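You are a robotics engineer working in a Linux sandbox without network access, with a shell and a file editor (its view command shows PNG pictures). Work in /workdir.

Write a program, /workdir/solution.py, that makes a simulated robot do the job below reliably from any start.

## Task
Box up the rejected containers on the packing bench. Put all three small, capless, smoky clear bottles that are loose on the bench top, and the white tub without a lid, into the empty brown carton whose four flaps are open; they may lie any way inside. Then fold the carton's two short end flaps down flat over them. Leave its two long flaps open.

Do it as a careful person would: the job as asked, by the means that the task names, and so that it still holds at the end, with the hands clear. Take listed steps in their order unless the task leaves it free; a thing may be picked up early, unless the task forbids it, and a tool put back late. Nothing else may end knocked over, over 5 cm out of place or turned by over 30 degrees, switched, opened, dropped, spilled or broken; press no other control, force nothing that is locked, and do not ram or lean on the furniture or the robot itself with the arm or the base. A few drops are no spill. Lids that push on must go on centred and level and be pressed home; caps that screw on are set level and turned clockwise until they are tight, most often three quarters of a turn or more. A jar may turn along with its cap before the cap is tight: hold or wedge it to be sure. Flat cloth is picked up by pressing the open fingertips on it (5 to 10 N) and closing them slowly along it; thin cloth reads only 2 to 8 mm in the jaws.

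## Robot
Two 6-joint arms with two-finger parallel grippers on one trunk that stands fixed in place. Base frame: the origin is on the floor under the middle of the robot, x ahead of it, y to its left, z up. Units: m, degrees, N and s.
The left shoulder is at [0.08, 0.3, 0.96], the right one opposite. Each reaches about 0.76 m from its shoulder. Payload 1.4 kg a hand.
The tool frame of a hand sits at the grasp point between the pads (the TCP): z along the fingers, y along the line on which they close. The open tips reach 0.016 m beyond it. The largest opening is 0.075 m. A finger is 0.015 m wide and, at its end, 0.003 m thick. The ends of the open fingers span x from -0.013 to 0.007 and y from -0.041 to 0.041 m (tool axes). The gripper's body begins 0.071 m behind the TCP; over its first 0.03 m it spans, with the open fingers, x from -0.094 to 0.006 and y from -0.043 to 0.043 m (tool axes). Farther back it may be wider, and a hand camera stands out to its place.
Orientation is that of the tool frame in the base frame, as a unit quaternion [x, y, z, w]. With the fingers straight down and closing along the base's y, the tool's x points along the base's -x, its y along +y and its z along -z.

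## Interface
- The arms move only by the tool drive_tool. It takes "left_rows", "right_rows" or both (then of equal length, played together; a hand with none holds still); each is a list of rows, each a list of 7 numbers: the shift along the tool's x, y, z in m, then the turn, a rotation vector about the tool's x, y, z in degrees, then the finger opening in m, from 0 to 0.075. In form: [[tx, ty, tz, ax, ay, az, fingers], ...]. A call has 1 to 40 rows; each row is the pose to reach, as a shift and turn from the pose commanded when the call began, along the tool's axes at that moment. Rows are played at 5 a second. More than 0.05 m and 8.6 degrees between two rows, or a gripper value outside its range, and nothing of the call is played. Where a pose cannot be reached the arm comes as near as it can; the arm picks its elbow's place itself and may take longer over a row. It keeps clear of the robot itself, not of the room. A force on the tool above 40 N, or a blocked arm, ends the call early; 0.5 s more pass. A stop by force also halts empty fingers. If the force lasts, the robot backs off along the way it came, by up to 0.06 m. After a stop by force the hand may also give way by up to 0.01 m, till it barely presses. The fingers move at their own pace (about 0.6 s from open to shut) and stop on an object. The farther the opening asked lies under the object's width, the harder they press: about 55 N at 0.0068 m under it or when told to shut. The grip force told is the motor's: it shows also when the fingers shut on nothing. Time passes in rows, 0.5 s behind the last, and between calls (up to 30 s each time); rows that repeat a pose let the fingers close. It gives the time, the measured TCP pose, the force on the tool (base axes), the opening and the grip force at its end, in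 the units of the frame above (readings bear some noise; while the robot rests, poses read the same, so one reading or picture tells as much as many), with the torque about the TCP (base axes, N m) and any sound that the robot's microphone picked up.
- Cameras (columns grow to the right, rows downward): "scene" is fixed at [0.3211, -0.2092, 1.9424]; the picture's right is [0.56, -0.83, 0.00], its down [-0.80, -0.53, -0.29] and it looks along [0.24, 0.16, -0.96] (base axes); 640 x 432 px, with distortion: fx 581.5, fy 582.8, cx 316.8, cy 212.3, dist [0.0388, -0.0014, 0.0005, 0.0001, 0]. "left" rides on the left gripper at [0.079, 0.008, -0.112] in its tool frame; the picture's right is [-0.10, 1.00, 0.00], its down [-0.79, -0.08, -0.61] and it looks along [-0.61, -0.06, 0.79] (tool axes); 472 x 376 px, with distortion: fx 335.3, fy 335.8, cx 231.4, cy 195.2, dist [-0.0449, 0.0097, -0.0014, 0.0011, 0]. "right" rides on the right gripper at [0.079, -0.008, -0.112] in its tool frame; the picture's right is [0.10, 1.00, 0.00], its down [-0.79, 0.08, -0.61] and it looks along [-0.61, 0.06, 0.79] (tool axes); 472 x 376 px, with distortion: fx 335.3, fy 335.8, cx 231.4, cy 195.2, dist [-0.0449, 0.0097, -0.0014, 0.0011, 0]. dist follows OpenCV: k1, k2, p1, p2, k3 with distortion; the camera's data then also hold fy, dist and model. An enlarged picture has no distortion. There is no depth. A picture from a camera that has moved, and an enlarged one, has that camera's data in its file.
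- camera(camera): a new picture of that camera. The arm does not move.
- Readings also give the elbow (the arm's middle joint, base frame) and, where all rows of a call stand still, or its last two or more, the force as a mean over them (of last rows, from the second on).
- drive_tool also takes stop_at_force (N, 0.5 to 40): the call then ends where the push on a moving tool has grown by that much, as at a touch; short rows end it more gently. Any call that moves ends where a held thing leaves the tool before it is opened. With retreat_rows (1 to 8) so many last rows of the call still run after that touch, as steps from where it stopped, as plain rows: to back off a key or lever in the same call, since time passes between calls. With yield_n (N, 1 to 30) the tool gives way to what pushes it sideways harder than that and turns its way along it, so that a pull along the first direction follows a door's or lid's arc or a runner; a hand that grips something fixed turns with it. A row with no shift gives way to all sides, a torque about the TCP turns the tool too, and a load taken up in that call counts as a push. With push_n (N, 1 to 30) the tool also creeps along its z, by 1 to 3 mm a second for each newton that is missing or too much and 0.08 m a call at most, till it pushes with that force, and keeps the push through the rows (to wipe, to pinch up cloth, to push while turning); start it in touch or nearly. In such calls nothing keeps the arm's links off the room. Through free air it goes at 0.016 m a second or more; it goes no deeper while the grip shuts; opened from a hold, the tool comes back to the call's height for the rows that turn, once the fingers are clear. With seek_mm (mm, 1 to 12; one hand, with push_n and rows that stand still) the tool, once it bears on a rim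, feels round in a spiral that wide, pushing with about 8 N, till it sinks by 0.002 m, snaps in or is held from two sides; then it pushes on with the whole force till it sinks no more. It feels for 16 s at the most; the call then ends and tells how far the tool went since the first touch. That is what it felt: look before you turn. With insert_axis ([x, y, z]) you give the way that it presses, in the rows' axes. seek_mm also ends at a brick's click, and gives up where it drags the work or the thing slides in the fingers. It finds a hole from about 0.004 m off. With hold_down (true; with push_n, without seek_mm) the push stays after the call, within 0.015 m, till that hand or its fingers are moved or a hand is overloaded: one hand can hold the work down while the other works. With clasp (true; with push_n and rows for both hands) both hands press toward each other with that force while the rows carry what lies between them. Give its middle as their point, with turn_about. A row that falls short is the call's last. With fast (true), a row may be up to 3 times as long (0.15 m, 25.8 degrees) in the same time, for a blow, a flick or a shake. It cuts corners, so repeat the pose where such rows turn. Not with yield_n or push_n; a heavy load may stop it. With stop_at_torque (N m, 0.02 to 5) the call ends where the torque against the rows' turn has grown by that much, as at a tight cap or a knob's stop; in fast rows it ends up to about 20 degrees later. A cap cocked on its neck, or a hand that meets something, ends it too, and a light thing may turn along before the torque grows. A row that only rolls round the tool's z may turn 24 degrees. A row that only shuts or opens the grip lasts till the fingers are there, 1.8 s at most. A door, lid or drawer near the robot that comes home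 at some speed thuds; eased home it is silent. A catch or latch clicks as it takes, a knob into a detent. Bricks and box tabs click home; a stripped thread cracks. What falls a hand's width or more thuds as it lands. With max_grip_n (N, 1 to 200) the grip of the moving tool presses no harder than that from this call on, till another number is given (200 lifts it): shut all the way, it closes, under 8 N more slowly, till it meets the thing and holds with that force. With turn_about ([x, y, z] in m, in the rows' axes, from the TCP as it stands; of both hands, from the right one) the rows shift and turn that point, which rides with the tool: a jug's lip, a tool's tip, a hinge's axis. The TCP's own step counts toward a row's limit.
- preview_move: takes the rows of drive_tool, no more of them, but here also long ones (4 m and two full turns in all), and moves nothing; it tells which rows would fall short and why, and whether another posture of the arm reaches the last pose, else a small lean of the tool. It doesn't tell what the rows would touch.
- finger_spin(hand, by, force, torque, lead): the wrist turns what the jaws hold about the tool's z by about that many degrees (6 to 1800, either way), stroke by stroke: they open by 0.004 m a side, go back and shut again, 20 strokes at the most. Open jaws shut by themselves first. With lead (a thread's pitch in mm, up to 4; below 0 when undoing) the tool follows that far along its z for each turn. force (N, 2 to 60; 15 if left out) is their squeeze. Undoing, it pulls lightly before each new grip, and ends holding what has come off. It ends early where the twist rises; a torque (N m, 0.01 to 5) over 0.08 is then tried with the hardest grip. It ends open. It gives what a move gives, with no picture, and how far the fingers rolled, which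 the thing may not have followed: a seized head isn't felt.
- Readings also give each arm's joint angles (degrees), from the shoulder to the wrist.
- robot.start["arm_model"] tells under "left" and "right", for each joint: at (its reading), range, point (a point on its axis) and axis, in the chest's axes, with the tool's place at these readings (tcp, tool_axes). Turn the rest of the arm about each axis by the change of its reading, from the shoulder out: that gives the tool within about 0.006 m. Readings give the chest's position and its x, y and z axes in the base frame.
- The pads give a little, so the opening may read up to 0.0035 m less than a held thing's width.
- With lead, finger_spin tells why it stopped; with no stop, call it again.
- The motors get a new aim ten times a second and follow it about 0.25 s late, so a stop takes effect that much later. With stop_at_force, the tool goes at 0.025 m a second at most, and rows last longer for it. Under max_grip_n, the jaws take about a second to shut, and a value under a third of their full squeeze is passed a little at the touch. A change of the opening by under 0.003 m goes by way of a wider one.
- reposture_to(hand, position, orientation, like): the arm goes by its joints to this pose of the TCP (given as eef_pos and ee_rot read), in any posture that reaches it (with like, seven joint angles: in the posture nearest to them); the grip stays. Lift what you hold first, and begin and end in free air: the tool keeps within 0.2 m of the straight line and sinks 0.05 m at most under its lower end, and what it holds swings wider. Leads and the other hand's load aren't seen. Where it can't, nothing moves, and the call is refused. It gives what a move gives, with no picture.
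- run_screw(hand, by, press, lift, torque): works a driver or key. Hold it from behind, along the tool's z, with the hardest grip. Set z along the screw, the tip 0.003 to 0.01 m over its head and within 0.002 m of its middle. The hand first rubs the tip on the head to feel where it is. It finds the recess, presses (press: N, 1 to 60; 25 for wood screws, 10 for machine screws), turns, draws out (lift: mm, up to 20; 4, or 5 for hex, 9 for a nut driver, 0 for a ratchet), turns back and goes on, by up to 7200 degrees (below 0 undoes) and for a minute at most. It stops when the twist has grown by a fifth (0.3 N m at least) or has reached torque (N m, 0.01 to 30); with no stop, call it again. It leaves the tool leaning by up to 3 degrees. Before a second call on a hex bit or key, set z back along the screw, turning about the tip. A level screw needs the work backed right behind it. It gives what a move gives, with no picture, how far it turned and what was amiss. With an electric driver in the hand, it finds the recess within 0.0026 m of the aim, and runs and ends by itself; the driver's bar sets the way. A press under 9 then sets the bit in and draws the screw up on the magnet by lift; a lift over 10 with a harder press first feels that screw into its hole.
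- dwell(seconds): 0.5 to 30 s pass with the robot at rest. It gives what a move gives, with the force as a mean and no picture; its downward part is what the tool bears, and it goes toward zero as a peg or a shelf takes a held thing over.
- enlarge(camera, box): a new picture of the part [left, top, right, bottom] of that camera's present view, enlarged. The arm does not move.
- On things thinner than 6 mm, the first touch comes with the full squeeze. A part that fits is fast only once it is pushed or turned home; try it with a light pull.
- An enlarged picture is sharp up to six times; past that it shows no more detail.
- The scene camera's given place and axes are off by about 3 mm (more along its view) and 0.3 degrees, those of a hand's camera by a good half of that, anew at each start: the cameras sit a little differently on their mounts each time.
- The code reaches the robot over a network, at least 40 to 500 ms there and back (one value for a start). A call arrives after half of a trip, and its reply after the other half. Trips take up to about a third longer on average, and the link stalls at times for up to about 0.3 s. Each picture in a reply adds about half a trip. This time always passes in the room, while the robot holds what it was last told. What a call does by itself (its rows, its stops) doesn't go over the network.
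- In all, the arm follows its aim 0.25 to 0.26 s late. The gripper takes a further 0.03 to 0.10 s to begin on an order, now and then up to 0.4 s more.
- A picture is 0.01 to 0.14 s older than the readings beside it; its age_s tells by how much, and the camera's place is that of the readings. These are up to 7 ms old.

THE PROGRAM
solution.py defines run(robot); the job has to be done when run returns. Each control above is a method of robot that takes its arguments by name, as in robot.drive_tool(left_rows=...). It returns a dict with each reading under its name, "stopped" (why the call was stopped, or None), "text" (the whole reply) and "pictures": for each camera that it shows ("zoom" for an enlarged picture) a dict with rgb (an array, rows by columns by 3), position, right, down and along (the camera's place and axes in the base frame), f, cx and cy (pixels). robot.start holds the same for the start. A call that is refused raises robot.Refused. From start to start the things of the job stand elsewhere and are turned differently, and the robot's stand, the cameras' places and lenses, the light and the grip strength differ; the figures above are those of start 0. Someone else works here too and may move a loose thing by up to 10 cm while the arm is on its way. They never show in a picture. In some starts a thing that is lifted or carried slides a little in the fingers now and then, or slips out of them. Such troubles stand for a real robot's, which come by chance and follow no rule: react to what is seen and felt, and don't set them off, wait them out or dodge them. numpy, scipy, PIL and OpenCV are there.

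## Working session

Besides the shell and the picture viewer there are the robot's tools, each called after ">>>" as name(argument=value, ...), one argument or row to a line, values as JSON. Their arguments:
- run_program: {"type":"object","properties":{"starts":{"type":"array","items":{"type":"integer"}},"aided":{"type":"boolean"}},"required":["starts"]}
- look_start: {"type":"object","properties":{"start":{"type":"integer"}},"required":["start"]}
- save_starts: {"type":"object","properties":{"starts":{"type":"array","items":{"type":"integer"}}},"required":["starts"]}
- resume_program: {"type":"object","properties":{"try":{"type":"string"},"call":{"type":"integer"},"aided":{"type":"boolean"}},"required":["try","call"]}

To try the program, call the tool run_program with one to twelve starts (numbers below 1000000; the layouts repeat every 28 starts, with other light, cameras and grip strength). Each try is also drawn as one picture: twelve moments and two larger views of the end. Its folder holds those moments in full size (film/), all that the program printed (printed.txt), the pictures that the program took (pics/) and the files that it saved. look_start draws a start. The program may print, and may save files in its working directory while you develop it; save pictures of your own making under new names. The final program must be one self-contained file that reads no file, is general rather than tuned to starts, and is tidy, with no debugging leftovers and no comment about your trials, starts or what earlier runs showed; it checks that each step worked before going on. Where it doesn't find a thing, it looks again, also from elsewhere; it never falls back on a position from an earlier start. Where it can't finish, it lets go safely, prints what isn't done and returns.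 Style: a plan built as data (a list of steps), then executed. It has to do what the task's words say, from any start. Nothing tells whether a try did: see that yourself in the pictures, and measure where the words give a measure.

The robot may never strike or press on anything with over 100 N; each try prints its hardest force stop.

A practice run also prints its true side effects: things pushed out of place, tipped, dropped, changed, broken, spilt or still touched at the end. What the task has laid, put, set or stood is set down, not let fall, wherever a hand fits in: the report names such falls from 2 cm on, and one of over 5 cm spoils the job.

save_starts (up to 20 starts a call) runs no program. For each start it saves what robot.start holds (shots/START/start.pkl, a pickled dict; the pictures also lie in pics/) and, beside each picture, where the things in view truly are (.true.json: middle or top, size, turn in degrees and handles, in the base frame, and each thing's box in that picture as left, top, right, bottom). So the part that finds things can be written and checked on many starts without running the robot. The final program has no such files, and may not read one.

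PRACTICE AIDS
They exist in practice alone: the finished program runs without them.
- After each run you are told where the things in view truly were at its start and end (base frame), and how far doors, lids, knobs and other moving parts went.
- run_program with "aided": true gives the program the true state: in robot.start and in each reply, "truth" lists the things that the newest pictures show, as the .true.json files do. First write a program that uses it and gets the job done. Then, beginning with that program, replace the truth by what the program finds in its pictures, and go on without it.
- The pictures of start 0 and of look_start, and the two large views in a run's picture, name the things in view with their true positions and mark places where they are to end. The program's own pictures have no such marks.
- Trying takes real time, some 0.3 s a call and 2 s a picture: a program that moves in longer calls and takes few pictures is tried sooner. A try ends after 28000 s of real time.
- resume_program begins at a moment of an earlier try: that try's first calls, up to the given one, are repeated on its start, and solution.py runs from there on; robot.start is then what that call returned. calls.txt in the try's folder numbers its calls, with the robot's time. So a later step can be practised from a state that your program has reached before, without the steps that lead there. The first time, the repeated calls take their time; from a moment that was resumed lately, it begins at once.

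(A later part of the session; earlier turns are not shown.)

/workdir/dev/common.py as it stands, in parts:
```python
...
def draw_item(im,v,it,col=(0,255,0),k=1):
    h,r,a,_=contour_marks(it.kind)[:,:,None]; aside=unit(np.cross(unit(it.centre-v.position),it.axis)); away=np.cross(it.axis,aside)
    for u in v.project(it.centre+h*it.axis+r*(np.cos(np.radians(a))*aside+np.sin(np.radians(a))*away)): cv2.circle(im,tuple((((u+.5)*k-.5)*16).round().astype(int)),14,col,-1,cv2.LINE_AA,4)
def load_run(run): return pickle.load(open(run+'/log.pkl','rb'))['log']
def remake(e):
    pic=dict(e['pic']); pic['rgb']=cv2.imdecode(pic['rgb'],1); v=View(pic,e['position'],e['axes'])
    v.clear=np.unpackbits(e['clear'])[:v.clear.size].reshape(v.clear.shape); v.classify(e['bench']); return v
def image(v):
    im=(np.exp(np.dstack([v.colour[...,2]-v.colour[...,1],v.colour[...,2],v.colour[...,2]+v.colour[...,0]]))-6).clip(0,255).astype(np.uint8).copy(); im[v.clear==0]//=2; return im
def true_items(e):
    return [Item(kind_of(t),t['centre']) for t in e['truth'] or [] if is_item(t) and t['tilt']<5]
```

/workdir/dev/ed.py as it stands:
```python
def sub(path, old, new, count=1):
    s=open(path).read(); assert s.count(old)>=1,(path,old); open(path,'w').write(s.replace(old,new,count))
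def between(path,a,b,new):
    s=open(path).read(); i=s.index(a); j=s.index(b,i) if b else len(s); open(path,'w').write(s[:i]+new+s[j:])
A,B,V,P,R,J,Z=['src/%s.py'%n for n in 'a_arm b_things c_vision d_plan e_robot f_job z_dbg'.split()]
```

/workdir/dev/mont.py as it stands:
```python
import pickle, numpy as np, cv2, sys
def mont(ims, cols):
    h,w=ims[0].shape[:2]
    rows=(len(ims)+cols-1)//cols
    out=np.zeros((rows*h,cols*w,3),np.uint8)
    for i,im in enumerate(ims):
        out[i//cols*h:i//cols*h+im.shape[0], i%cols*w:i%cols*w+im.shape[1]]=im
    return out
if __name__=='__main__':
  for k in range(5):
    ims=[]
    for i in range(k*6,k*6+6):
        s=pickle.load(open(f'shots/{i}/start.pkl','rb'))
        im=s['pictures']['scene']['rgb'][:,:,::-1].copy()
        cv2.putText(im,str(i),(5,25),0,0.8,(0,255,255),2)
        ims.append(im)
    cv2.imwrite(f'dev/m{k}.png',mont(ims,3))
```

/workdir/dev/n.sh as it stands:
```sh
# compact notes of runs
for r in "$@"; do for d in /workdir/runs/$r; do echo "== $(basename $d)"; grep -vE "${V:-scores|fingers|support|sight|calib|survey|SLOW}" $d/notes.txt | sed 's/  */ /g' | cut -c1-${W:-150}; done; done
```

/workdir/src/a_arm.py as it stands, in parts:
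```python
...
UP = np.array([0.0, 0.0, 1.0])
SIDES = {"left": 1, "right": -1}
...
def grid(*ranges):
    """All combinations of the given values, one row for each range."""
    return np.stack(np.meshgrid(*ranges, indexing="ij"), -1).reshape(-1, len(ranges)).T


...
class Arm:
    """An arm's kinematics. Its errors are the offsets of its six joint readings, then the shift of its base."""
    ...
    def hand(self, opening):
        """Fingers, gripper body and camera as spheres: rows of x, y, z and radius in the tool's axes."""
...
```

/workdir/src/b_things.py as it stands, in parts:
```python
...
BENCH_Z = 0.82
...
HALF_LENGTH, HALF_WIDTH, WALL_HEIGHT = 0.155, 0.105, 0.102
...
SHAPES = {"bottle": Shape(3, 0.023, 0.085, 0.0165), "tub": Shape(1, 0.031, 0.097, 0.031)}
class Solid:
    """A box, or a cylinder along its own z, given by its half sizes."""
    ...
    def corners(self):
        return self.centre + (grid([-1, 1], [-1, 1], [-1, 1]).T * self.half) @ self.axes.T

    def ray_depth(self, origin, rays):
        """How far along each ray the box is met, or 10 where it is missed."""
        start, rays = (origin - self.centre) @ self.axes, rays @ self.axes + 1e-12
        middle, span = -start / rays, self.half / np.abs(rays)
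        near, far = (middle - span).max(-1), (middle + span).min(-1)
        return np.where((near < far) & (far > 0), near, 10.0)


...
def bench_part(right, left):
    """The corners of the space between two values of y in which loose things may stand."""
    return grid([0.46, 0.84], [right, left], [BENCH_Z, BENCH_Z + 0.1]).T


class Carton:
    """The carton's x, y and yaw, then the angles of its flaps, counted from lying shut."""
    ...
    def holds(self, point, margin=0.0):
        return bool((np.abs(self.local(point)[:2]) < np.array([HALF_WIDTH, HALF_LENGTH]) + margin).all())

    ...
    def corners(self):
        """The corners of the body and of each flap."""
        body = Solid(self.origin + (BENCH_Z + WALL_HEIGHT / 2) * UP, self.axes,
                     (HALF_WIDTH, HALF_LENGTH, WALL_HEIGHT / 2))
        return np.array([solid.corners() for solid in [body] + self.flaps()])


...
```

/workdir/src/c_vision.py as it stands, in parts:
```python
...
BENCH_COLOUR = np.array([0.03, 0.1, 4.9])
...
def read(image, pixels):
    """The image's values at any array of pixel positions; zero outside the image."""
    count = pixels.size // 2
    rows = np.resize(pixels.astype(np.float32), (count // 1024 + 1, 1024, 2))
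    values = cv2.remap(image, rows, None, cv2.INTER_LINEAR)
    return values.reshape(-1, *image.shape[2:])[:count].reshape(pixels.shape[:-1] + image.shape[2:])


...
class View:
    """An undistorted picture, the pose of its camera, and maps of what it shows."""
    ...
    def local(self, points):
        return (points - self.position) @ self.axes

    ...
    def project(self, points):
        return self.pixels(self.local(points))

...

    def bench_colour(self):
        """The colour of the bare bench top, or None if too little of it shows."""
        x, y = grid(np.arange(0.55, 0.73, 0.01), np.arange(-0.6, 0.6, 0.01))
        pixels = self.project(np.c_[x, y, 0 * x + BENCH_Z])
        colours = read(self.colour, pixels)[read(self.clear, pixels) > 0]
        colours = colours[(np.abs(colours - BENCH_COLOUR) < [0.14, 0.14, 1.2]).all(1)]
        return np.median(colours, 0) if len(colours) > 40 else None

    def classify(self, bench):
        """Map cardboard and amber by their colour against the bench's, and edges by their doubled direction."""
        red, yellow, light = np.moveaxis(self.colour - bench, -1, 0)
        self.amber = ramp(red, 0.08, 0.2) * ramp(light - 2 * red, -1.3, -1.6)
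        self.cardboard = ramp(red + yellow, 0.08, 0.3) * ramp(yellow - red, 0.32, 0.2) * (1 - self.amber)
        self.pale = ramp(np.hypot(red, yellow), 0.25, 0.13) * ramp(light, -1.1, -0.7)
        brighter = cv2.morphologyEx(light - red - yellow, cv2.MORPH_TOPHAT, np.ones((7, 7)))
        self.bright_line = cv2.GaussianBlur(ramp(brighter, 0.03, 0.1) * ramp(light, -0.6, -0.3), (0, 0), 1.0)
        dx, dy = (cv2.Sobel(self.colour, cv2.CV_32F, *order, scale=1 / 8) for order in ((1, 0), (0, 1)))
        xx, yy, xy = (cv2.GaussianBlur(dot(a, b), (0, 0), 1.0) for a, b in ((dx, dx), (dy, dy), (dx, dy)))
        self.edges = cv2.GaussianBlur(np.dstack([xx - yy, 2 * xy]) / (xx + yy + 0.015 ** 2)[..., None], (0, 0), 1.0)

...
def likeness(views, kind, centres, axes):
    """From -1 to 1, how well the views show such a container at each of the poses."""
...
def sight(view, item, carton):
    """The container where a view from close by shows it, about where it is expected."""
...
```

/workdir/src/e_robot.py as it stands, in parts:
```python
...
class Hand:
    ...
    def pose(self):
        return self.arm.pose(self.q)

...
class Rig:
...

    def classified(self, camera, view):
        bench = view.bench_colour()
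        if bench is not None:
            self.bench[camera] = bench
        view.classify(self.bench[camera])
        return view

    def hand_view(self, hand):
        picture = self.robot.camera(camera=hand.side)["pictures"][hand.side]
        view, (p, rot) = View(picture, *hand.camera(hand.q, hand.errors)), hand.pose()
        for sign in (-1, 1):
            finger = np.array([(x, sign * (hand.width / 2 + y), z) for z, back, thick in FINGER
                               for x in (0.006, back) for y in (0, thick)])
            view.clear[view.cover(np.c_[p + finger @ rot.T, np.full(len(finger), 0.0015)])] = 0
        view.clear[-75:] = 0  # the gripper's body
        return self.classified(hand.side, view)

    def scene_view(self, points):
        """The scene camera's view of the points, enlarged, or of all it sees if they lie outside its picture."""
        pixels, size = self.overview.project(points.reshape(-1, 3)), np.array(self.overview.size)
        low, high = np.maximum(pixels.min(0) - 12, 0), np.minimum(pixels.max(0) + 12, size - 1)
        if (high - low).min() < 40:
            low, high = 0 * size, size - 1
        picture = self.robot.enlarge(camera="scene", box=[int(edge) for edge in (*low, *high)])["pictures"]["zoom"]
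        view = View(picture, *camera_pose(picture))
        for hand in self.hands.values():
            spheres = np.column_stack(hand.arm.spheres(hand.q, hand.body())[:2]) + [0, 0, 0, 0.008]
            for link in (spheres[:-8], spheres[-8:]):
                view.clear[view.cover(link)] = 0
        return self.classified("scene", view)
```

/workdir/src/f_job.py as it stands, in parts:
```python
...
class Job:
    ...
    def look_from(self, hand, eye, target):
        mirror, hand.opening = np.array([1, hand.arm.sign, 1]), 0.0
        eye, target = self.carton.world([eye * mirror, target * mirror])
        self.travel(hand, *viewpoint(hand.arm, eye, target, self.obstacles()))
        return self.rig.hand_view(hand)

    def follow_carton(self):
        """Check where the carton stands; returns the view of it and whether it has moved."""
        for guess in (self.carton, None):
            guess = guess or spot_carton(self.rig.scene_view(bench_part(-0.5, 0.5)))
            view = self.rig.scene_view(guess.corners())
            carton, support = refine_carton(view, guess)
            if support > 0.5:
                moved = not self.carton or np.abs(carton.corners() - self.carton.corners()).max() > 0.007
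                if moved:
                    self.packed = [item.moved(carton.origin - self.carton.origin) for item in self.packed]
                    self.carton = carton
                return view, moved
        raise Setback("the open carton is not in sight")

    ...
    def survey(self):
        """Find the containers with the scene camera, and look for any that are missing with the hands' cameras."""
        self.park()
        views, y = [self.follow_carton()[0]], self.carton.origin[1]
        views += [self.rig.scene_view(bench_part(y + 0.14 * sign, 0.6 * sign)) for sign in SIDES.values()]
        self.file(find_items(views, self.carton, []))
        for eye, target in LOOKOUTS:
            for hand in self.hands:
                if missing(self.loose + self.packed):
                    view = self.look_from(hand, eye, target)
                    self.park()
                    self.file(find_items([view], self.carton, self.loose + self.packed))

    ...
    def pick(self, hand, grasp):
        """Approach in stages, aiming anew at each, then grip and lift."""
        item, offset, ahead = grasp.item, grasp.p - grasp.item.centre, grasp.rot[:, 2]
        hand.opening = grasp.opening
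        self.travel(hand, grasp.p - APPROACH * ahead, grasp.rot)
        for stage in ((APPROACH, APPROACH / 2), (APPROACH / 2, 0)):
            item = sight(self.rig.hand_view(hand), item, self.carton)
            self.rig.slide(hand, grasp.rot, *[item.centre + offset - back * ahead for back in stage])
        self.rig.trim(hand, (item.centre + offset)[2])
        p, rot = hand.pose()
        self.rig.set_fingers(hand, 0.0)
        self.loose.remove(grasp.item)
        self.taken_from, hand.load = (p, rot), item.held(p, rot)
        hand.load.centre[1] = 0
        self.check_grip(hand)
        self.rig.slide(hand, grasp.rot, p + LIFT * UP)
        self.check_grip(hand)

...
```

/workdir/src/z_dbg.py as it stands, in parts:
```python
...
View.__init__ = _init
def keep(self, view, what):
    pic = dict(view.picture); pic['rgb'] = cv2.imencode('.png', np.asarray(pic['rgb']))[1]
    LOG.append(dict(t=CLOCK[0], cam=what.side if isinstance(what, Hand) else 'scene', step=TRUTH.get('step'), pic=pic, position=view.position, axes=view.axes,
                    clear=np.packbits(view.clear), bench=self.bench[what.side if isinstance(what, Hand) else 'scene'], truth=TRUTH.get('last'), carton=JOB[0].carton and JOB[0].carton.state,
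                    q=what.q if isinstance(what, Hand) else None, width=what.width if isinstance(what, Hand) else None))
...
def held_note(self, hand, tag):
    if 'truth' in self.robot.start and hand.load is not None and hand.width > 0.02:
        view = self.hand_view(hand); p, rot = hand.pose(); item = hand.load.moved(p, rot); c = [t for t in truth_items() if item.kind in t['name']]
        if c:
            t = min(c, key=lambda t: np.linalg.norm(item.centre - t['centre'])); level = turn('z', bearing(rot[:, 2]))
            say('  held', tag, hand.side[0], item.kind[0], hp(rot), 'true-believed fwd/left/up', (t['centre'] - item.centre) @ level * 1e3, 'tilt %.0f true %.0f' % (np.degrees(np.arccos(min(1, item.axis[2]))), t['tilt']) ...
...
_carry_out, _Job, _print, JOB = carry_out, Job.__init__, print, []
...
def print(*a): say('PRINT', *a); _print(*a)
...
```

```bash
cd /workdir; cat > dev/c2.py <<'E'
exec(open('dev/common.py').read())
from collections import defaultdict
def samples(v,carton):
    x, y = grid(np.arange(0.5, 0.75, 0.01), np.arange(-0.6, 0.6, 0.01))
    pts=np.c_[x, y, 0 * x + BENCH_Z]
    if carton is not None:
        box=Solid(carton.origin+BENCH_Z*UP,carton.axes,(HALF_WIDTH+0.02,HALF_LENGTH+0.02,0.21))
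        pts=pts[box.ray_depth(v.position,pts-v.position)>1]
    px=v.project(pts)
    return read(v.colour,px)[read(v.clear,px)>0]
for run in sorted(glob.glob('runs/0[01][0-9]_*')):
    if not os.path.exists(run+'/log.pkl') or run<'runs/009': continue
    out=defaultdict(list); none=Counter(); first={}
    log=load_run(run); c0=[e['carton'] for e in log if e['carton'] is not None][0]
    for k,e in enumerate(log):
        pic=dict(e['pic']); pic['rgb']=cv2.imdecode(pic['rgb'],1); v=View(pic,e['position'],e['axes'])
        v.clear=np.unpackbits(e['clear'])[:v.clear.size].reshape(v.clear.shape)
        c=samples(v,None if k==0 else Carton(c0 if e['carton'] is None else e['carton']))
        c=c[(np.abs(c - BENCH_COLOUR) < [0.22, 0.22, 1.2]).all(1)]
        first.setdefault(e['cam'],len(c))
        if len(c)>40: out[e['cam']].append(np.median(c[np.argsort(c[:,0]+c[:,1])[:len(c)//2]],0))
        else: none[e['cam']]+=1
    print(run[5:],*['%s(%d) %d/%d %s..%s'%(k[0],first[k],len(v),none[k],(np.min(v,0)*100).round().astype(int),(np.max(v,0)*100).round().astype(int)) for k,v in sorted(out.items())])
E
OMP_NUM_THREADS=1 python3 dev/c2.py | sed 's/  */ /g'
```

```text
009_start0 l(375) 6/5 [ 1 11 487]..[ 2 14 522] r(483) 6/4 [ 5 11 502]..[ 6 15 510] s(1930) 28/0 [ 3 15 486]..[ 3 16 498]
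009_start13 l(273) 7/3 [ 5 12 461]..[ 9 15 507] r(366) 8/2 [ 3 6 461]..[ 8 12 503] s(1849) 25/0 [ 4 9 444]..[ 7 12 501]
009_start23 l(354) 8/3 [ -1 10 490]..[ 2 12 523] r(396) 7/3 [ 1 11 444]..[ 6 15 511] s(1731) 28/0 [ -3 8 432]..[ 1 13 485]
009_start24 l(418) 7/3 [ -5 9 450]..[ 2 14 519] r(412) 7/3 [ -1 8 478]..[ 1 12 513] s(1807) 25/0 [ -1 9 441]..[ 2 12 491]
010_start30 l(393) 7/2 [ 4 13 475]..[ 5 15 508] r(394) 8/1 [ 3 10 508]..[ 4 12 525] s(1864) 23/0 [ 5 14 495]..[ 5 15 503]
010_start32 l(378) 9/1 [-10 6 458]..[ 1 11 527] r(414) 7/3 [ -4 9 452]..[ 2 15 524] s(1962) 24/0 [ 1 9 492]..[ 2 11 499]
010_start34 l(324) 8/2 [ 3 8 502]..[ 4 8 526] r(442) 6/4 [ 0 4 498]..[ 1 6 510] s(2542) 24/0 [ 3 6 484]..[ 3 6 503]
010_start37 l(296) 6/4 [-12 3 446]..[ -4 7 502] r(443) 9/1 [ 4 10 484]..[ 6 15 510] s(2311) 24/0 [ 3 9 479]..[ 4 10 483]
010_start38 l(316) 8/3 [ 1 8 496]..[ 2 10 511] r(356) 7/3 [ 5 11 502]..[ 6 13 508] s(2046) 27/0 [ 5 10 477]..[ 6 11 490]
010_start39 l(217) 8/4 [ 4 12 509]..[ 5 13 525] r(367) 8/2 [ 6 14 501]..[ 7 16 513] s(1954) 27/0 [ 6 13 493]..[ 6 14 503]
011_start30 l(393) 7/6 [ 4 13 495]..[ 5 15 509] r(417) 9/5 [ 3 10 507]..[ 4 12 518] s(1864) 27/0 [ 5 14 495]..[ 5 15 503]
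011_start37 l(298) 6/6 [-12 4 444]..[ -3 7 502] r(433) 9/3 [ 4 10 483]..[ 6 16 510] s(2313) 24/0 [ 3 9 479]..[ 4 10 483]
011_start40 l(282) 9/3 [ -2 3 488]..[ -1 6 508] r(427) 8/4 [ 3 6 464]..[ 4 9 503] s(2543) 24/0 [ 4 7 484]..[ 4 8 498]
011_start42 l(217) 6/6 [ 2 6 520]..[ 3 8 542] r(446) 9/3 [ 1 5 499]..[ 2 8 519] s(2513) 24/0 [ 1 7 486]..[ 2 8 497]
012_start43 l(291) 12/6 [ 0 3 484]..[ 2 6 514] r(432) 11/7 [ 2 5 484]..[ 4 9 509] s(2909) 24/0 [ -1 4 482]..[ 0 5 499]
012_start44 l(228) 11/7 [ -1 11 491]..[ 1 13 509] r(415) 12/6 [ 3 10 501]..[ 5 13 519] s(1952) 24/0 [ 5 14 480]..[ 6 16 494]
013_start64 l(365) 9/6 [ -8 -1 474]..[ -6 1 509] s(2584) 5/0 [ -3 7 480]..[ -2 7 492]
013_start73 l(342) 7/3 [ -1 6 498]..[ 0 8 514] r(359) 6/4 [ 1 6 482]..[ 2 8 500] s(2489) 24/0 [ -3 5 471]..[ -3 6 483]
013_start74 l(305) 7/3 [ -2 6 494]..[ 0 9 511] r(443) 9/2 [ 5 12 487]..[ 7 15 513] s(1753) 27/0 [ 4 12 476]..[ 4 13 490]
013_start75 l(317) 8/2 [ -4 6 458]..[ 5 12 516] r(348) 8/2 [ 7 9 462]..[ 12 15 507] s(1839) 24/0 [ 4 7 476]..[ 7 12 510]
013_start82 l(314) 6/6 [ -6 3 505]..[ -5 5 538] r(437) 6/5 [ 1 7 512]..[ 2 9 535] s(2449) 31/0 [ 0 7 502]..[ 0 9 514]
013_start83 l(401) 9/6 [ -7 0 496]..[ -7 1 518] s(2741) 5/0 [ -2 3 506]..[ -1 3 509]
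```

```bash
cd /workdir; python3 - <<'E'
exec(open('dev/ed.py').read())
between(V,'    def bench_colour(self):','    def classify(','''    def bench_colour(self, carton):
        """The colour of the bench top beside the carton, or None if too little of it shows."""
        points = grid(np.arange(0.5, 0.75, 0.01), np.arange(-0.6, 0.6, 0.01), [BENCH_Z]).T
        if carton:
            bulk = Solid(carton.origin + BENCH_Z * UP, carton.axes, (HALF_WIDTH + 0.02, HALF_LENGTH + 0.02, 0.21))
            points = points[bulk.ray_depth(self.position, points - self.position) > 1]
        pixels = self.project(points)
        colours = read(self.colour, pixels)[read(self.clear, pixels) > 0]
        colours = colours[(np.abs(colours - BENCH_COLOUR) < [0.2, 0.2, 1.2]).all(1)]
        return np.median(colours, 0) if len(colours) > 100 else None

''')
sub(R,'''    def classified(self, camera, view):
        bench = view.bench_colour()''','''    def classified(self, camera, view, carton):
        bench = view.bench_colour(carton)''')
sub(R,'def hand_view(self, hand):','def hand_view(self, hand, carton):')
sub(R,'self.classified(hand.side, view)','self.classified(hand.side, view, carton)')
sub(R,'def scene_view(self, points):','def scene_view(self, points, carton):')
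sub(R,'self.classified("scene", view)','self.classified("scene", view, carton)')
sub(J,'return self.rig.hand_view(hand)','return self.rig.hand_view(hand, self.carton)')
sub(J,'sight(self.rig.hand_view(hand), item','sight(self.rig.hand_view(hand, self.carton), item')
sub(J,'scene_view(bench_part(-0.5, 0.5))','scene_view(bench_part(-0.5, 0.5), None)')
sub(J,'scene_view(guess.corners())','scene_view(guess.corners(), guess)')
sub(J,'''        views += [self.rig.scene_view(bench_part(y + 0.14 * sign, 0.6 * sign)) for sign in SIDES.values()]''','''        views += [self.rig.scene_view(bench_part(y + 0.14 * sign, 0.6 * sign), self.carton) for sign in (1, -1)]''')
sub(Z,'def keep(self, view, what):','def keep(self, view, what, carton):')
sub(Z,'view = self.hand_view(hand);','view = self.hand_view(hand, JOB[0].carton);')
E
cat > dev/c2.py <<'E'
exec(open('dev/common.py').read())
from collections import defaultdict
for run in sorted(glob.glob('runs/0[01][0-9]_*')):
    if not os.path.exists(run+'/log.pkl') or run<'runs/009': continue
    out=defaultdict(list); none=Counter(); worst=defaultdict(float); last={}
    log=load_run(run); c0=[e['carton'] for e in log if e['carton'] is not None][0]
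    for k,e in enumerate(log):
        pic=dict(e['pic']); pic['rgb']=cv2.imdecode(pic['rgb'],1); v=View(pic,e['position'],e['axes'])
        v.clear=np.unpackbits(e['clear'])[:v.clear.size].reshape(v.clear.shape)
        b=v.bench_colour(None if k==0 else Carton(c0 if e['carton'] is None else e['carton']))
        if b is not None: out[e['cam']].append(b); last[e['cam']]=b
        else: none[e['cam']]+=1
    print(run[5:],*['%s %d/%d %s..%s'%(k[0],len(v),none[k],(np.min(v,0)*100).round().astype(int),(np.max(v,0)*100).round().astype(int)) for k,v in sorted(out.items())])
E
OMP_NUM_THREADS=1 python3 dev/c2.py | sed 's/  */ /g'
```

```text
009_start0 l 6/5 [ 2 11 429]..[ 3 19 515] r 6/4 [ 5 12 501]..[ 6 16 509] s 28/0 [ 3 15 483]..[ 4 16 495]
009_start13 l 5/5 [ 8 15 472]..[ 9 15 495] r 7/3 [ 8 10 458]..[ 9 16 503] s 25/0 [ 6 11 460]..[ 7 12 499]
009_start23 l 5/6 [ 2 11 490]..[ 2 12 520] r 5/5 [ 5 15 448]..[ 7 20 501] s 28/0 [ -1 12 438]..[ 1 13 482]
009_start24 l 6/4 [ 0 11 422]..[ 2 18 516] r 7/3 [ 0 9 448]..[ 1 13 504] s 25/0 [ 1 12 464]..[ 2 13 489]
010_start30 l 4/5 [ 4 14 494]..[ 5 17 506] r 7/2 [ 3 10 507]..[ 4 12 521] s 23/0 [ 5 15 493]..[ 5 15 501]
010_start32 l 7/3 [ -2 8 439]..[ 1 15 524] r 6/4 [ 2 10 501]..[ 3 12 516] s 24/0 [ 2 10 489]..[ 2 11 497]
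010_start34 l 8/2 [ 3 8 501]..[ 4 9 523] r 6/4 [ 0 4 475]..[ 1 9 509] s 24/0 [ 3 6 488]..[ 3 7 502]
010_start37 l 6/4 [ -6 4 429]..[ -3 10 501] r 8/2 [ 4 10 484]..[ 5 14 507] s 24/0 [ 4 9 476]..[ 4 10 482]
010_start38 l 5/6 [ 1 8 488]..[ 2 11 507] r 7/3 [ 6 11 502]..[ 7 13 506] s 27/0 [ 5 10 485]..[ 6 12 489]
010_start39 l 4/8 [ 5 12 512]..[ 5 13 517] r 8/2 [ 6 14 500]..[ 7 16 509] s 27/0 [ 6 13 494]..[ 7 14 502]
011_start30 l 7/6 [ 4 14 493]..[ 5 17 506] r 8/6 [ 3 10 506]..[ 4 12 515] s 27/0 [ 5 15 493]..[ 5 15 501]
011_start37 l 6/6 [ -7 5 429]..[ -3 9 500] r 8/4 [ 4 10 482]..[ 5 14 508] s 24/0 [ 4 9 474]..[ 4 10 482]
011_start40 l 9/3 [ -2 4 488]..[ -1 6 506] r 6/6 [ 3 7 453]..[ 4 9 504] s 24/0 [ 4 8 487]..[ 5 8 498]
011_start42 l 6/6 [ 2 6 515]..[ 4 9 541] r 8/4 [ 1 6 496]..[ 3 8 512] s 24/0 [ 1 7 487]..[ 2 8 494]
012_start43 l 11/7 [ 0 3 479]..[ 2 7 514] r 11/7 [ 2 6 484]..[ 4 9 508] s 24/0 [ 0 4 482]..[ 0 5 497]
012_start44 l 9/9 [ 0 11 480]..[ 2 14 503] r 12/6 [ 4 12 497]..[ 5 14 516] s 24/0 [ 6 15 477]..[ 7 16 489]
013_start64 l 6/9 [ -7 0 449]..[ -6 3 507] s 5/0 [ -2 7 480]..[ -2 8 488]
013_start73 l 6/4 [ -1 6 498]..[ 0 8 512] r 4/6 [ 2 8 485]..[ 2 8 499] s 24/0 [ -3 5 470]..[ -3 6 483]
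013_start74 l 7/3 [ -1 7 486]..[ 0 9 509] r 7/4 [ 6 14 484]..[ 7 15 495] s 27/0 [ 4 12 477]..[ 5 13 488]
013_start75 l 7/3 [ 2 9 489]..[ 5 12 515] r 5/5 [ 12 15 471]..[ 13 16 494] s 24/0 [ 7 11 484]..[ 7 12 507]
013_start82 l 5/7 [ -5 3 515]..[ -5 4 536] r 6/5 [ 1 8 510]..[ 2 10 528] s 31/0 [ 0 8 498]..[ 1 9 510]
013_start83 l 9/6 [ -7 1 495]..[ -6 1 516] s 5/0 [ -1 3 503]..[ -1 4 507]
```

```bash
cd /workdir; cat > dev/c3.py <<'E'
exec(open('dev/common.py').read())
res=[]
for run in sorted(glob.glob('runs/0[01][0-9]_*')):
    if not os.path.exists(run+'/log.pkl') or run<'runs/009': continue
    last=dict.fromkeys(['scene','left','right'],BENCH_COLOUR)
    log=load_run(run); c0=[e['carton'] for e in log if e['carton'] is not None][0]
    for k,e in enumerate(log):
        if e['cam']=='scene': continue
        v=remake(e); carton=Carton(c0 if e['carton'] is None else e['carton'])
        b=v.bench_colour(carton)
        if b is not None: last[e['cam']]=b
        if not e['step'].startswith('pack') or e['width']<0.05: continue
        its=[i for i in true_items(e) if 0.1<v.local(i.centre)[2]<0.33 and np.abs(v.project(i.centre)[0]-236)<70 and not carton.holds(i.centre)]
        if not its: continue
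        it=min(its,key=lambda i:v.local(i.centre)[2]); o=[]
        for bb in (e['bench'],last[e['cam']]):
            v.classify(bb)
            try: s=sight(v,it,carton); o.append((likeness([v],it.kind,s.centre[None],s.axis[None])[0],s.centre))
            except Setback: o.append((0,it.centre))
        res.append((it.kind,o[0][0],o[1][0]))
        if abs(o[0][0]-o[1][0])>0.04 or min(o[0][0],o[1][0])<0.45: print(run,e['t'],it.kind,e['bench'],last[e['cam']],'%.2f %.2f'%(o[0][0],o[1][0]),(o[0][1]-o[1][1])*1e3)
for kind in SHAPES:
    a=np.array([r[1:] for r in res if r[0]==kind]); print(kind,len(a),np.percentile(a,[0,5,25,50],axis=0).T)
E
OMP_NUM_THREADS=1 python3 dev/c3.py | sed 's/  */ /g'
```

```text
runs/009_start23 185.3 tub [0.02 0.11 5.11] [0.02 0.12 4.9 ] 0.42 0.43 [0. 0. 0.]
runs/009_start23 188.0 tub [0.02 0.11 5.11] [0.02 0.12 4.9 ] 0.42 0.46 [0. 0. 0.]
runs/010_start39 95.3 tub [0.06 0.13 4.95] [0.05 0.12 5.14] 0.43 0.41 [0. 0. 0.]
runs/012_start43 200.8 tub [0.02 0.07 4.88] [0.02 0.07 4.89] 0.35 0.35 [0. 0. 0.]
runs/012_start43 203.9 tub [0.02 0.07 4.88] [0.02 0.07 4.89] 0.00 0.00 [0. 0. 0.]
runs/012_start43 245.0 bottle [0.02 0.06 4.66] [0.02 0.06 4.79] 0.43 0.50 [-10.16 1.7 -0.17]
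runs/012_start44 62.0 tub [0.01 0.14 4.93] [0.02 0.14 4.81] 0.34 0.35 [0. 0. 0.]
runs/012_start44 64.1 tub [0.01 0.14 4.93] [0.02 0.14 4.81] 0.00 0.33 [-0.23 -9.11 -4.89]
runs/013_start82 160.3 tub [-0.02 0.06 5.21] [-0.05 0.04 5.26] 0.49 0.44 [0. 0. 0.]
runs/013_start82 162.9 tub [-0.02 0.06 5.21] [-0.05 0.04 5.26] 0.53 0.46 [0. 0. 0.]
runs/013_start82 225.4 tub [-0.02 0.06 5.21] [-0.05 0.04 5.26] 0.54 0.46 [ 0.08 -0.6 0. ]
bottle 122 [[0.43 0.5 0.55 0.59]
 [0.48 0.5 0.55 0.59]]
tub 46 [[0. 0.34 0.48 0.53]
 [0. 0.35 0.47 0.52]]
```

```bash
cd /workdir; cat > dev/c4.py <<'E'
exec(open('dev/common.py').read())
ims=[]
for run,t in [('009_start23',185.3),('010_start39',95.3),('013_start82',160.3),('013_start82',225.4)]:
    e=min(load_run('runs/'+run),key=lambda e:abs(e['t']-t)); v=remake(e); carton=Carton(e['carton'])
    b=v.bench_colour(carton); v.classify(e['bench'] if b is None else b)
    it=[i for i in true_items(e) if i.kind=='tub'][0]; s=sight(v,it,carton)
    im=image(v); draw_item(im,v,s)
    g=lambda m:np.dstack([(np.clip(m,0,1)*255).astype(np.uint8)]*3)
    ims.append([x[::-1,::-1].copy() for x in (im,g(v.pale),g(v.bright_line),g(np.linalg.norm(v.edges,axis=2)))])
cv2.imwrite('dev/v.png',cv2.resize(mont(sum(ims,[]),4),None,fx=.85,fy=.85,interpolation=cv2.INTER_AREA))
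E
OMP_NUM_THREADS=1 python3 dev/c4.py
```

```text
(no output)
```

View /workdir/dev/v.png

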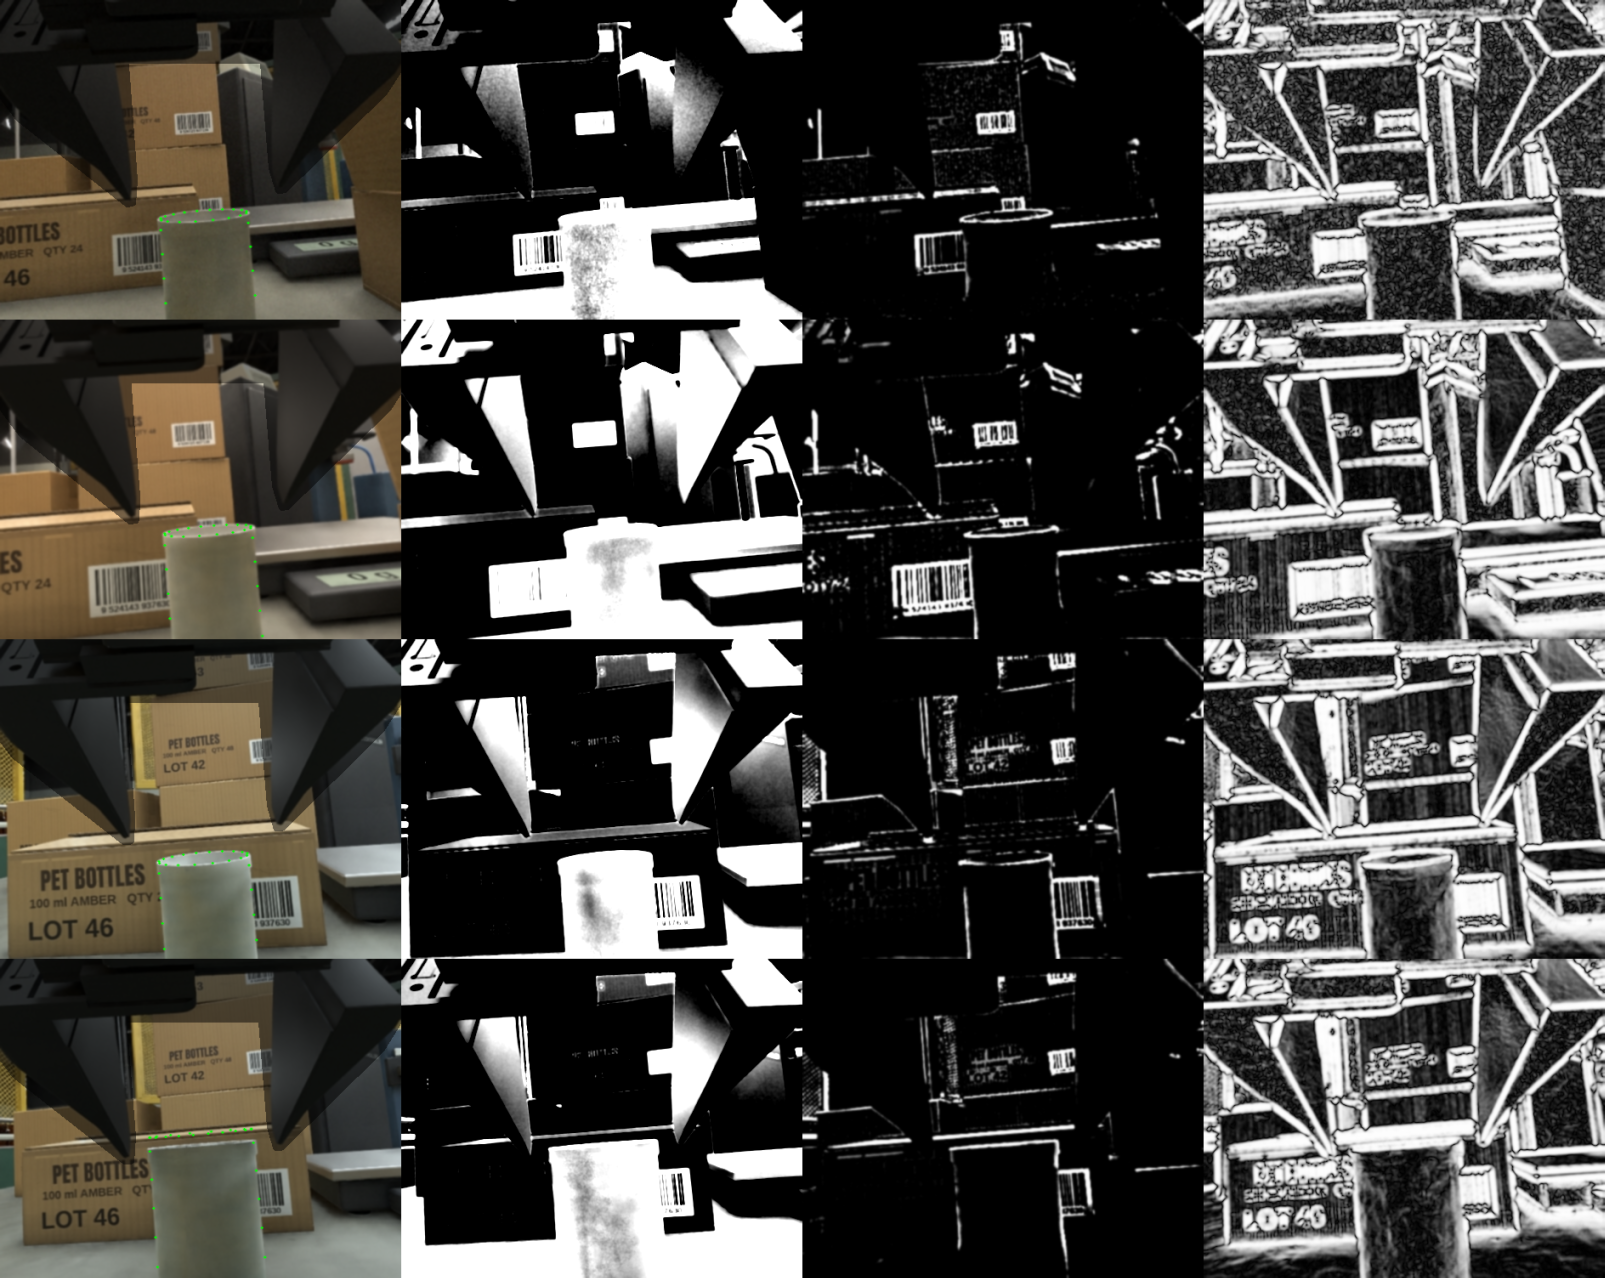

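```bash
cd /workdir; V="scores|survey|SLOW|support|calib" W=200 sh dev/n.sh 013_start82 | sed -n 14,42p; grep -n "" runs/013_start82/calls.txt | awk -F: '$1>=72 && $1<=90' | cut -c1-220; ls runs/013_start82/film
```

```text
 122.9 fingers 0.0 0.0318
 141.2 fingers 0.05 0.0497
 141.2 released at [ 61.4 59.9 874.2] tilt 1 -17/57
 143.1 track left [ -0.7 1.3 -15.9] [ 0.1 0.8 1.3 -0.9 -0.1 0.1]
 153.0 grasp left t[729, 406]e[-1, 0, -1] 10/58 score 22
 160.3 sight [0. 0. 0.] 0.49
 162.9 sight [ 1.9 1.8 -0. ] 0.53
 167.2 fingers 0.0 0.0605
 182.2 track left [ -1.2 1.5 -18.7] [ 0.1 3.7 -4.7 3.4 -0. -0.2]
 188.5 PRINT pack container 3 of 4: something held the arm back
 190.6 track left [ -4.8 1.1 -12.4] [-0.1 -2.3 6.8 -3.3 -0.1 -0. ]
 193.1 path gap -15
 201.9 track left [ -3.2 -0.3 -10.2] [-0. -0. 1.4 0.1 0.2 0.1]
 205.3 fingers 0.075 0.0745
 205.3 released at [132.3 407.4 868.2] tilt 0 10/58
 215.7 grasp left t[678, 400]e[-1, 1, -1] 10/58 score 22
 222.5 sight [-0.1 -0.6 -0.6] 0.50
 225.4 sight [2.2 0.9 0.6] 0.56
 229.9 fingers 0.0 0.0605
 247.9 fingers 0.075 0.0745
 247.9 released at [ 14.7 -15.6 879.8] tilt 6 -50/61
 259.8 grasp right b[712, -227]e[-4, -1, 0] 50/66 score 17
 274.0 sight [3.4 3.5 4.3] 0.64
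 276.5 sight [2.5 3.4 1.2] 0.63
 281.5 fingers 0.0 0.0333
 289.2 track right [-4.4 -0.9 13.8] [-0. -0. -2.7 2.1 0.1 -0.1]
 299.2 fingers 0.051 0.0511
 299.2 released at [-14.3 90.2 876.3] tilt 6 75/63
 348.2 flap angle 0
72:72 153.0 s drive_tool
73:73 153.2 s enlarge
74:74 153.6 s enlarge
75:75 153.8 s enlarge
76:76 160.3 s drive_tool
77:77 160.5 s camera
78:78 162.9 s drive_tool
79:79 163.1 s camera
80:80 165.4 s drive_tool
81:81 167.2 s drive_tool
82:82 169.4 s drive_tool
83:83 176.0 s drive_tool
84:84 176.2 s enlarge
85:85 182.2 s drive_tool
86:86 184.5 s drive_tool
87:87 185.4 s reposture_to
88:88 188.5 s drive_tool
89:89 190.6 s drive_tool
90:90 192.0 s drive_tool
00_0s.png
01_17s.png
02_38s.png
03_59s.png
04_82s.png
05_108s.png
06_132s.png
07_163s.png
08_202s.png
09_260s.png
10_310s.png
11_363s.png
```

```bash
cd /workdir; cat > dev/c5.py <<'E'
exec(open('dev/common.py').read())
T=pickle.load(open('runs/%s/log.pkl'%sys.argv[1],'rb'))['track']
for k,(side,q,goal,aim,load) in enumerate(T):
    arm=Arm(side); e=(arm.pose(q)[0]-arm.pose(goal)[0])*1e3
    if load or np.linalg.norm(e)>9: print(k,side,load,'q',np.degrees(q).round(1),'q-goal',np.degrees(q-goal).round(1),'q-aim',np.degrees(q-aim).round(1),arm.pose(q)[0],e.round())
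E
OMP_NUM_THREADS=1 python3 dev/c5.py 013_start82 | sed 's/  */ /g'
```

```text
17 right True q [-2.3 20.5 96.9 6.2 2.6 -1.9] q-goal [ 0.1 -0.2 0.2 0.1 -0.1 -0.1] q-aim [-0. 0.7 0.8 -0.2 -0.2 0.2] [ 0.57 -0.31 0.92] [-1. 1. 0.]
18 right True q [ 10. 35.9 43.9 20.6 20.6 -27.3] q-goal [-0.1 0.2 -0.4 0.4 -0.1 -0.2] q-aim [-0.2 -0.3 0.2 0.1 -0.5 0.1] [ 0.69 -0.15 1.14] [ 1. -1. -0.]
19 right True q [ 20.9 68. 11.6 58.4 42.7 -35.1] q-goal [ 0.1 0.4 0. 0.3 -0.4 0.1] q-aim [ 0.3 -0.1 0.5 0. -0.1 -0.1] [0.61 0.01 0.92] [-1. 0. -6.]
20 right True q [ 20.8 64.2 23.8 48.4 43. -35.1] q-goal [ 0. -0.7 0.2 -0.2 -0.1 0.2] q-aim [ 0.2 0.2 -0.2 0.1 -0.5 0.3] [0.62 0.01 0.9 ] [1. 0. 6.]
29 left True q [-4. 53.6 42.3 28.3 0. 3. ] q-goal [ 0.1 0. 0.8 -0.5 -0.1 0. ] q-aim [ 0.1 0.9 1.4 -0.8 0.2 -0.2] [0.72 0.26 0.92] [-1. 1. -4.]
30 left True q [-15.6 50.1 17. 30.1 -1. 1. ] q-goal [-0.2 0.5 -1. 0.8 0.1 0.3] q-aim [-0.1 -0. -0.3 0.5 0.4 0.6] [0.72 0.11 1.15] [-1. -2. -1.]
31 left True q [-22.6 64.8 18.1 43.4 5.6 0.4] q-goal [-0. -0.2 0.7 0.3 -0.1 0. ] q-aim [-0.2 -0.7 0.3 0.1 -0.4 -0.2] [0.69 0.06 0.93] [-3. 0. -4.]
32 left True q [-22.6 63.2 27.1 34.5 5.8 0.4] q-goal [ 0. -0.6 0.6 -0.7 0.1 0. ] q-aim [-0.2 -1.1 0.2 -0.4 -0.1 -0.1] [0.69 0.05 0.91] [1. 0. 5.]
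33 left False q [-22.5 65.1 20. 41.2 5.8 0.4] q-goal [ 0.1 0.8 1.3 -0.9 -0.1 0.1] q-aim [-0.1 0.1 1.8 -1.2 -0.1 -0. ] [0.69 0.06 0.92] [ -1. 1. -16.]
38 left True q [ 8.2 69.2 9.5 45.5 2.5 1.5] q-goal [-0. 1.5 -2.4 1.2 0.2 -0.1] q-aim [-0.2 1. -1.8 0.9 0.4 -0.1] [0.74 0.41 0.93] [ 1. 0. -4.]
39 left True q [-12.8 54.6 11.6 27.3 -15.8 4.4] q-goal [ 0.1 -0.5 0.6 0.7 -0.1 0.2] q-aim [0.2 0.4 0.2 0.4 0.2 0.4] [0.73 0.1 1.16] [-2. 1. -2.]
40 left True q [-25.4 70.9 7.3 47.8 -15. 16.5] q-goal [ 0.1 3.7 -4.7 3.4 -0. -0.2] q-aim [-0.1 3.2 -5.1 3.1 -0.4 -0.4] [ 0.66 -0.02 0.92] [ -1. 2. -18.]
41 left True q [-25.4 64.8 18. 47.5 -14.8 16.5] q-goal [-0.1 -2.3 6.8 -3.3 -0.1 -0. ] q-aim [-0.1 -1.4 6.4 -3.6 -0. 0.2] [ 0.65 -0.01 0.92] [ -5. 1. -12.]
42 left True q [ 8.1 67.5 13.6 44.2 2.7 1.6] q-goal [-0. -0. 1.4 0.1 0.2 0.1] q-aim [-0.2 -0.5 0.9 -0.2 -0.1 0.3] [0.74 0.41 0.93] [ -3. -0. -10.]
43 left True q [ 8.1 64.7 24.3 35.2 2.5 1.2] q-goal [-0.1 -0.6 1. 0. -0.1 -0.2] q-aim [-0.2 -1.1 0.6 0.3 0.2 0. ] [0.74 0.4 0.91] [-2. -1. -0.]
49 left True q [ 8.2 46.4 52.4 25.2 2.6 1.6] q-goal [-0.1 0.1 0.5 -0.4 0.3 -0. ] q-aim [-0.1 1. 1.1 -0.7 0.1 -0.1] [0.69 0.4 0.93] [-0. 0. -3.]
50 left True q [-11.6 44.2 28.9 22.1 -11.9 12.1] q-goal [-0.1 0.2 -0.2 0.6 0.2 0.3] q-aim [ 0.1 -0.3 0.4 0.3 0.5 0.1] [0.72 0.14 1.16] [ 0. -1. -3.]
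51 left True q [-25.1 60.2 26.4 38.4 -20.7 21.3] q-goal [-0.1 0.7 -0.9 1.4 0.3 0. ] q-aim [-0.3 0.2 -1.4 1.1 -0. -0.2] [ 0.65 -0.02 0.94] [-2. 1. -5.]
52 left True q [-25. 59. 34.8 29.6 -21.1 21.4] q-goal [-0. -0.6 0.7 -0.6 -0.1 0.1] q-aim [-0.2 -1.1 0.3 -0.3 0.2 -0. ] [ 0.65 -0.02 0.92] [-1. -0. 3.]
58 right True q [ -3.1 70.3 13.4 44.7 47.4 -28.9] q-goal [ 0.1 -0.5 2.2 -0.8 -0.3 -0.2] q-aim [-0. -1. 2.9 -1.1 -0.7 0.1] [ 0.72 -0.23 0.92] [-2. 0. -8.]
59 right True q [ 9.5 56.8 8.3 32.5 42.5 -49. ] q-goal [-0. -0. -2.7 2.1 0.1 -0.1] q-aim [-0.2 0.9 -2.1 1.8 -0.2 -0.3] [ 0.72 -0.1 1.15] [-4. -1. 14.]
60 right True q [ 25.9 68.7 12.2 48.2 43.6 -34.5] q-goal [-0. -0.1 0.5 0. -0. 0. ] q-aim [-0.1 -0.6 0. -0.3 0.3 -0.2] [0.61 0.07 0.93] [-1. -1. -2.]
61 right True q [ 26. 66.7 22.5 39.3 43.4 -34.3] q-goal [ 0. 0.1 -0.4 0.1 -0.3 0.2] q-aim [-0.1 1. -0.8 0.4 0. 0.1] [0.61 0.07 0.91] [1. 0. 1.]
68 left False q [-19.2 58.5 18.6 69.6 -21.1 31.6] q-goal [-0.1 -1. -0.3 0.2 0.1 -0.1] q-aim [ 0. -0.3 -0.9 0.5 -0.2 -0.3] [0.6 0.07 0.94] [ 0. -1. 11.]
69 right False q [ 12.9 60.3 19.3 62.5 33.7 -36.5] q-goal [ 0. -0.5 -1. -1.1 0.3 -0.1] q-aim [-0.1 0.2 -1.6 -0.8 0.6 0.2] [ 0.64 -0.1 0.94] [ 7. 3. 14.]
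```

```bash
cd /workdir; ls runs/013_start82; cat > solution.py <<'E'
def run(robot):
    print("\n".join(l for l in robot.start["text"].split("\n") if not l.startswith("right"))[:900])
E
python3 - <<'E'
import pickle
s=pickle.load(open('/workdir/shots/0/start.pkl','rb')); print([j['range'] for j in s['arm_model']['left']['joints']] if 'joints' in s['arm_model']['left'] else s['arm_model']['left'])
E
```

```text
calls.txt
film
film.png
log.pkl
notes.txt
pics
printed.txt
solution.py
{'at': [0.19, 26.69, 0.0, 93.19, 59.48, 90.36, -0.26], 'range': [[-148.0, 173.0], [-88.0, 118.0], [0.0, 0.0], [2.0, 175.0], [-88.0, 88.0], [2.0, 178.0], [-118.0, 118.0]], 'point': [[0.06, 0.3, -0.0409], [0.08, 0.2999, 0.0], [0.08, 0.2999, 0.0], [0.1986, 0.2995, 0.2359], [0.4409, 0.2987, 0.1658], [0.4812, 0.2986, 0.0923], [0.4421, 0.299, 0.0565]], 'axis': [[0.0, 0.0, -1.0], [0.0033, 1.0, 0.0], [0.0, 0.0, 0.0], [0.0033, 1.0, 0.0], [0.0033, 1.0, 0.0], [0.9999, -0.0033, 0.0111], [-0.0111, -0.0062, 0.9999]], 'slides': [False, False, False, False, False, False, False], 'tcp': [0.3996, 0.3001, -0.0749], 'tool_axes': [[-0.9999, 0.0077, -0.0111], [0.0077, 1.0, 0.0063], [0.0111, 0.0062, -0.9999]]}
```

>>> resume_program(
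  try="013_start82",
  call=86,
)

```text
start 82: the program ran to its end; ended at 185 s after 0 calls; force stops 0; side effects: spare tub is still touched; picture: runs/014_start82/film.png
truly, at the start (base frame, m): retained sample bottle middle [0.57, -0.313, 0.862], turned -18.0 degrees; bench carton middle [0.629, -0.01, 0.871], turned -86.0 degrees; retained sample bottle middle [0.71, 0.257, 0.862], turned 141.0 degrees; cracked bottle middle [0.738, -0.302, 0.862], turned -147.0 degrees; small tub middle [0.73, 0.406, 0.869], turned -100.0 degrees; bench carton first short flap middle [0.641, -0.171, 0.968], turned to 100.0 degrees (shut 0.0, open 115.0); bench carton second short flap middle [0.617, 0.154, 0.968], turned to 103.0 degrees (shut 0.0, open 115.0); bench carton second long flap middle [0.51, -0.019, 0.972], turned to 109.0 degrees (shut 0.0, open 115.0); tool drawer middle [0.674, -0.4, 0.695], slid to 0.0 (shut 0.0, open 0.36)
truly, at the end (base frame, m): retained sample bottle middle [0.599, 0.024, 0.868], turned 56.0 degrees; bench carton middle [0.629, -0.01, 0.871], turned -86.0 degrees; cracked bottle middle [0.716, -0.226, 0.862], turned -145.0 degrees; small tub middle [0.645, -0.013, 0.878], turned -150.0 degrees; bench carton first short flap middle [0.641, -0.171, 0.968], turned to 100.0 degrees (shut 0.0, open 115.0); bench carton second short flap middle [0.617, 0.154, 0.968], turned to 103.0 degrees (shut 0.0, open 115.0); bench carton first long flap middle [0.746, -0.001, 0.973], turned to 106.0 degrees (shut 0.0, open 115.0); bench carton second long flap middle [0.51, -0.019, 0.972], turned to 109.0 degrees (shut 0.0, open 115.0); parcel scale middle [0.94, 0.11, 0.847], turned 90.0 degrees; tool drawer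 middle [0.674, -0.4, 0.695], slid to 0.0 (shut 0.0, open 0.36)
truly, parts that move: bench carton first short flap turns from 0 (shut) to 115 (open) degrees: 100 at the start, 100 to 100 on the way, 100 at the end; bench carton second short flap turns from 0 (shut) to 115 (open) degrees: 103 at the start, 103 to 103 on the way, 103 at the end; bench carton second long flap turns from 0 (shut) to 115 (open) degrees: 109 at the start, 109 to 109 on the way, 109 at the end; tool drawer slides from 0 (shut) to 360 (open) mm: 0 at the start, 0 to 0 on the way, 0 at the end; bench carton first long flap turns from 0 (shut) to 115 (open) degrees: 106 at the start, 106 to 106 on the way, 106 at the end; packed carton first long flap turns from 0 (shut) to 115 (open) degrees: 3.7 at the start, 3.7 to 3.7 on the way, 3.7 at the end; packed carton second short flap turns from 0 (shut) to 115 (open) degrees: -0 at the start, -0 to -0 on the way, -0 at the end; packed carton second long flap turns from 0 (shut) to 115 (open) degrees: 6.7 at the start, 6.7 to 6.7 on the way, 6.7 at the end
t: 184.5
left_eef_pos: [0.6744, -0.0296, 0.946]
left_ee_rot: [0.37, 0.768, -0.155, 0.499]
left_contact_force: [-3.7, 2.1, 2.6]
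left_moment: [-0.03, 0.12, -0.06]
left_opening: 0.0598
left_finger_force: 9.2
left_joint angles: [25.6, 62.9, 0.0, 37.4, 17.8, 74.4, -16.6]
left_elbow: [0.2899, 0.1901, 1.08]
left joints allow a turn about the tool's z of: [100.0, -130.0]
chest position: [-0.0, 0.0003, 0.9599]
chest axes: [[1.0, 0.0, 0.0001], [0.0, 1.0, 0.0], [-0.0001, 0.0, 1.0]]
```

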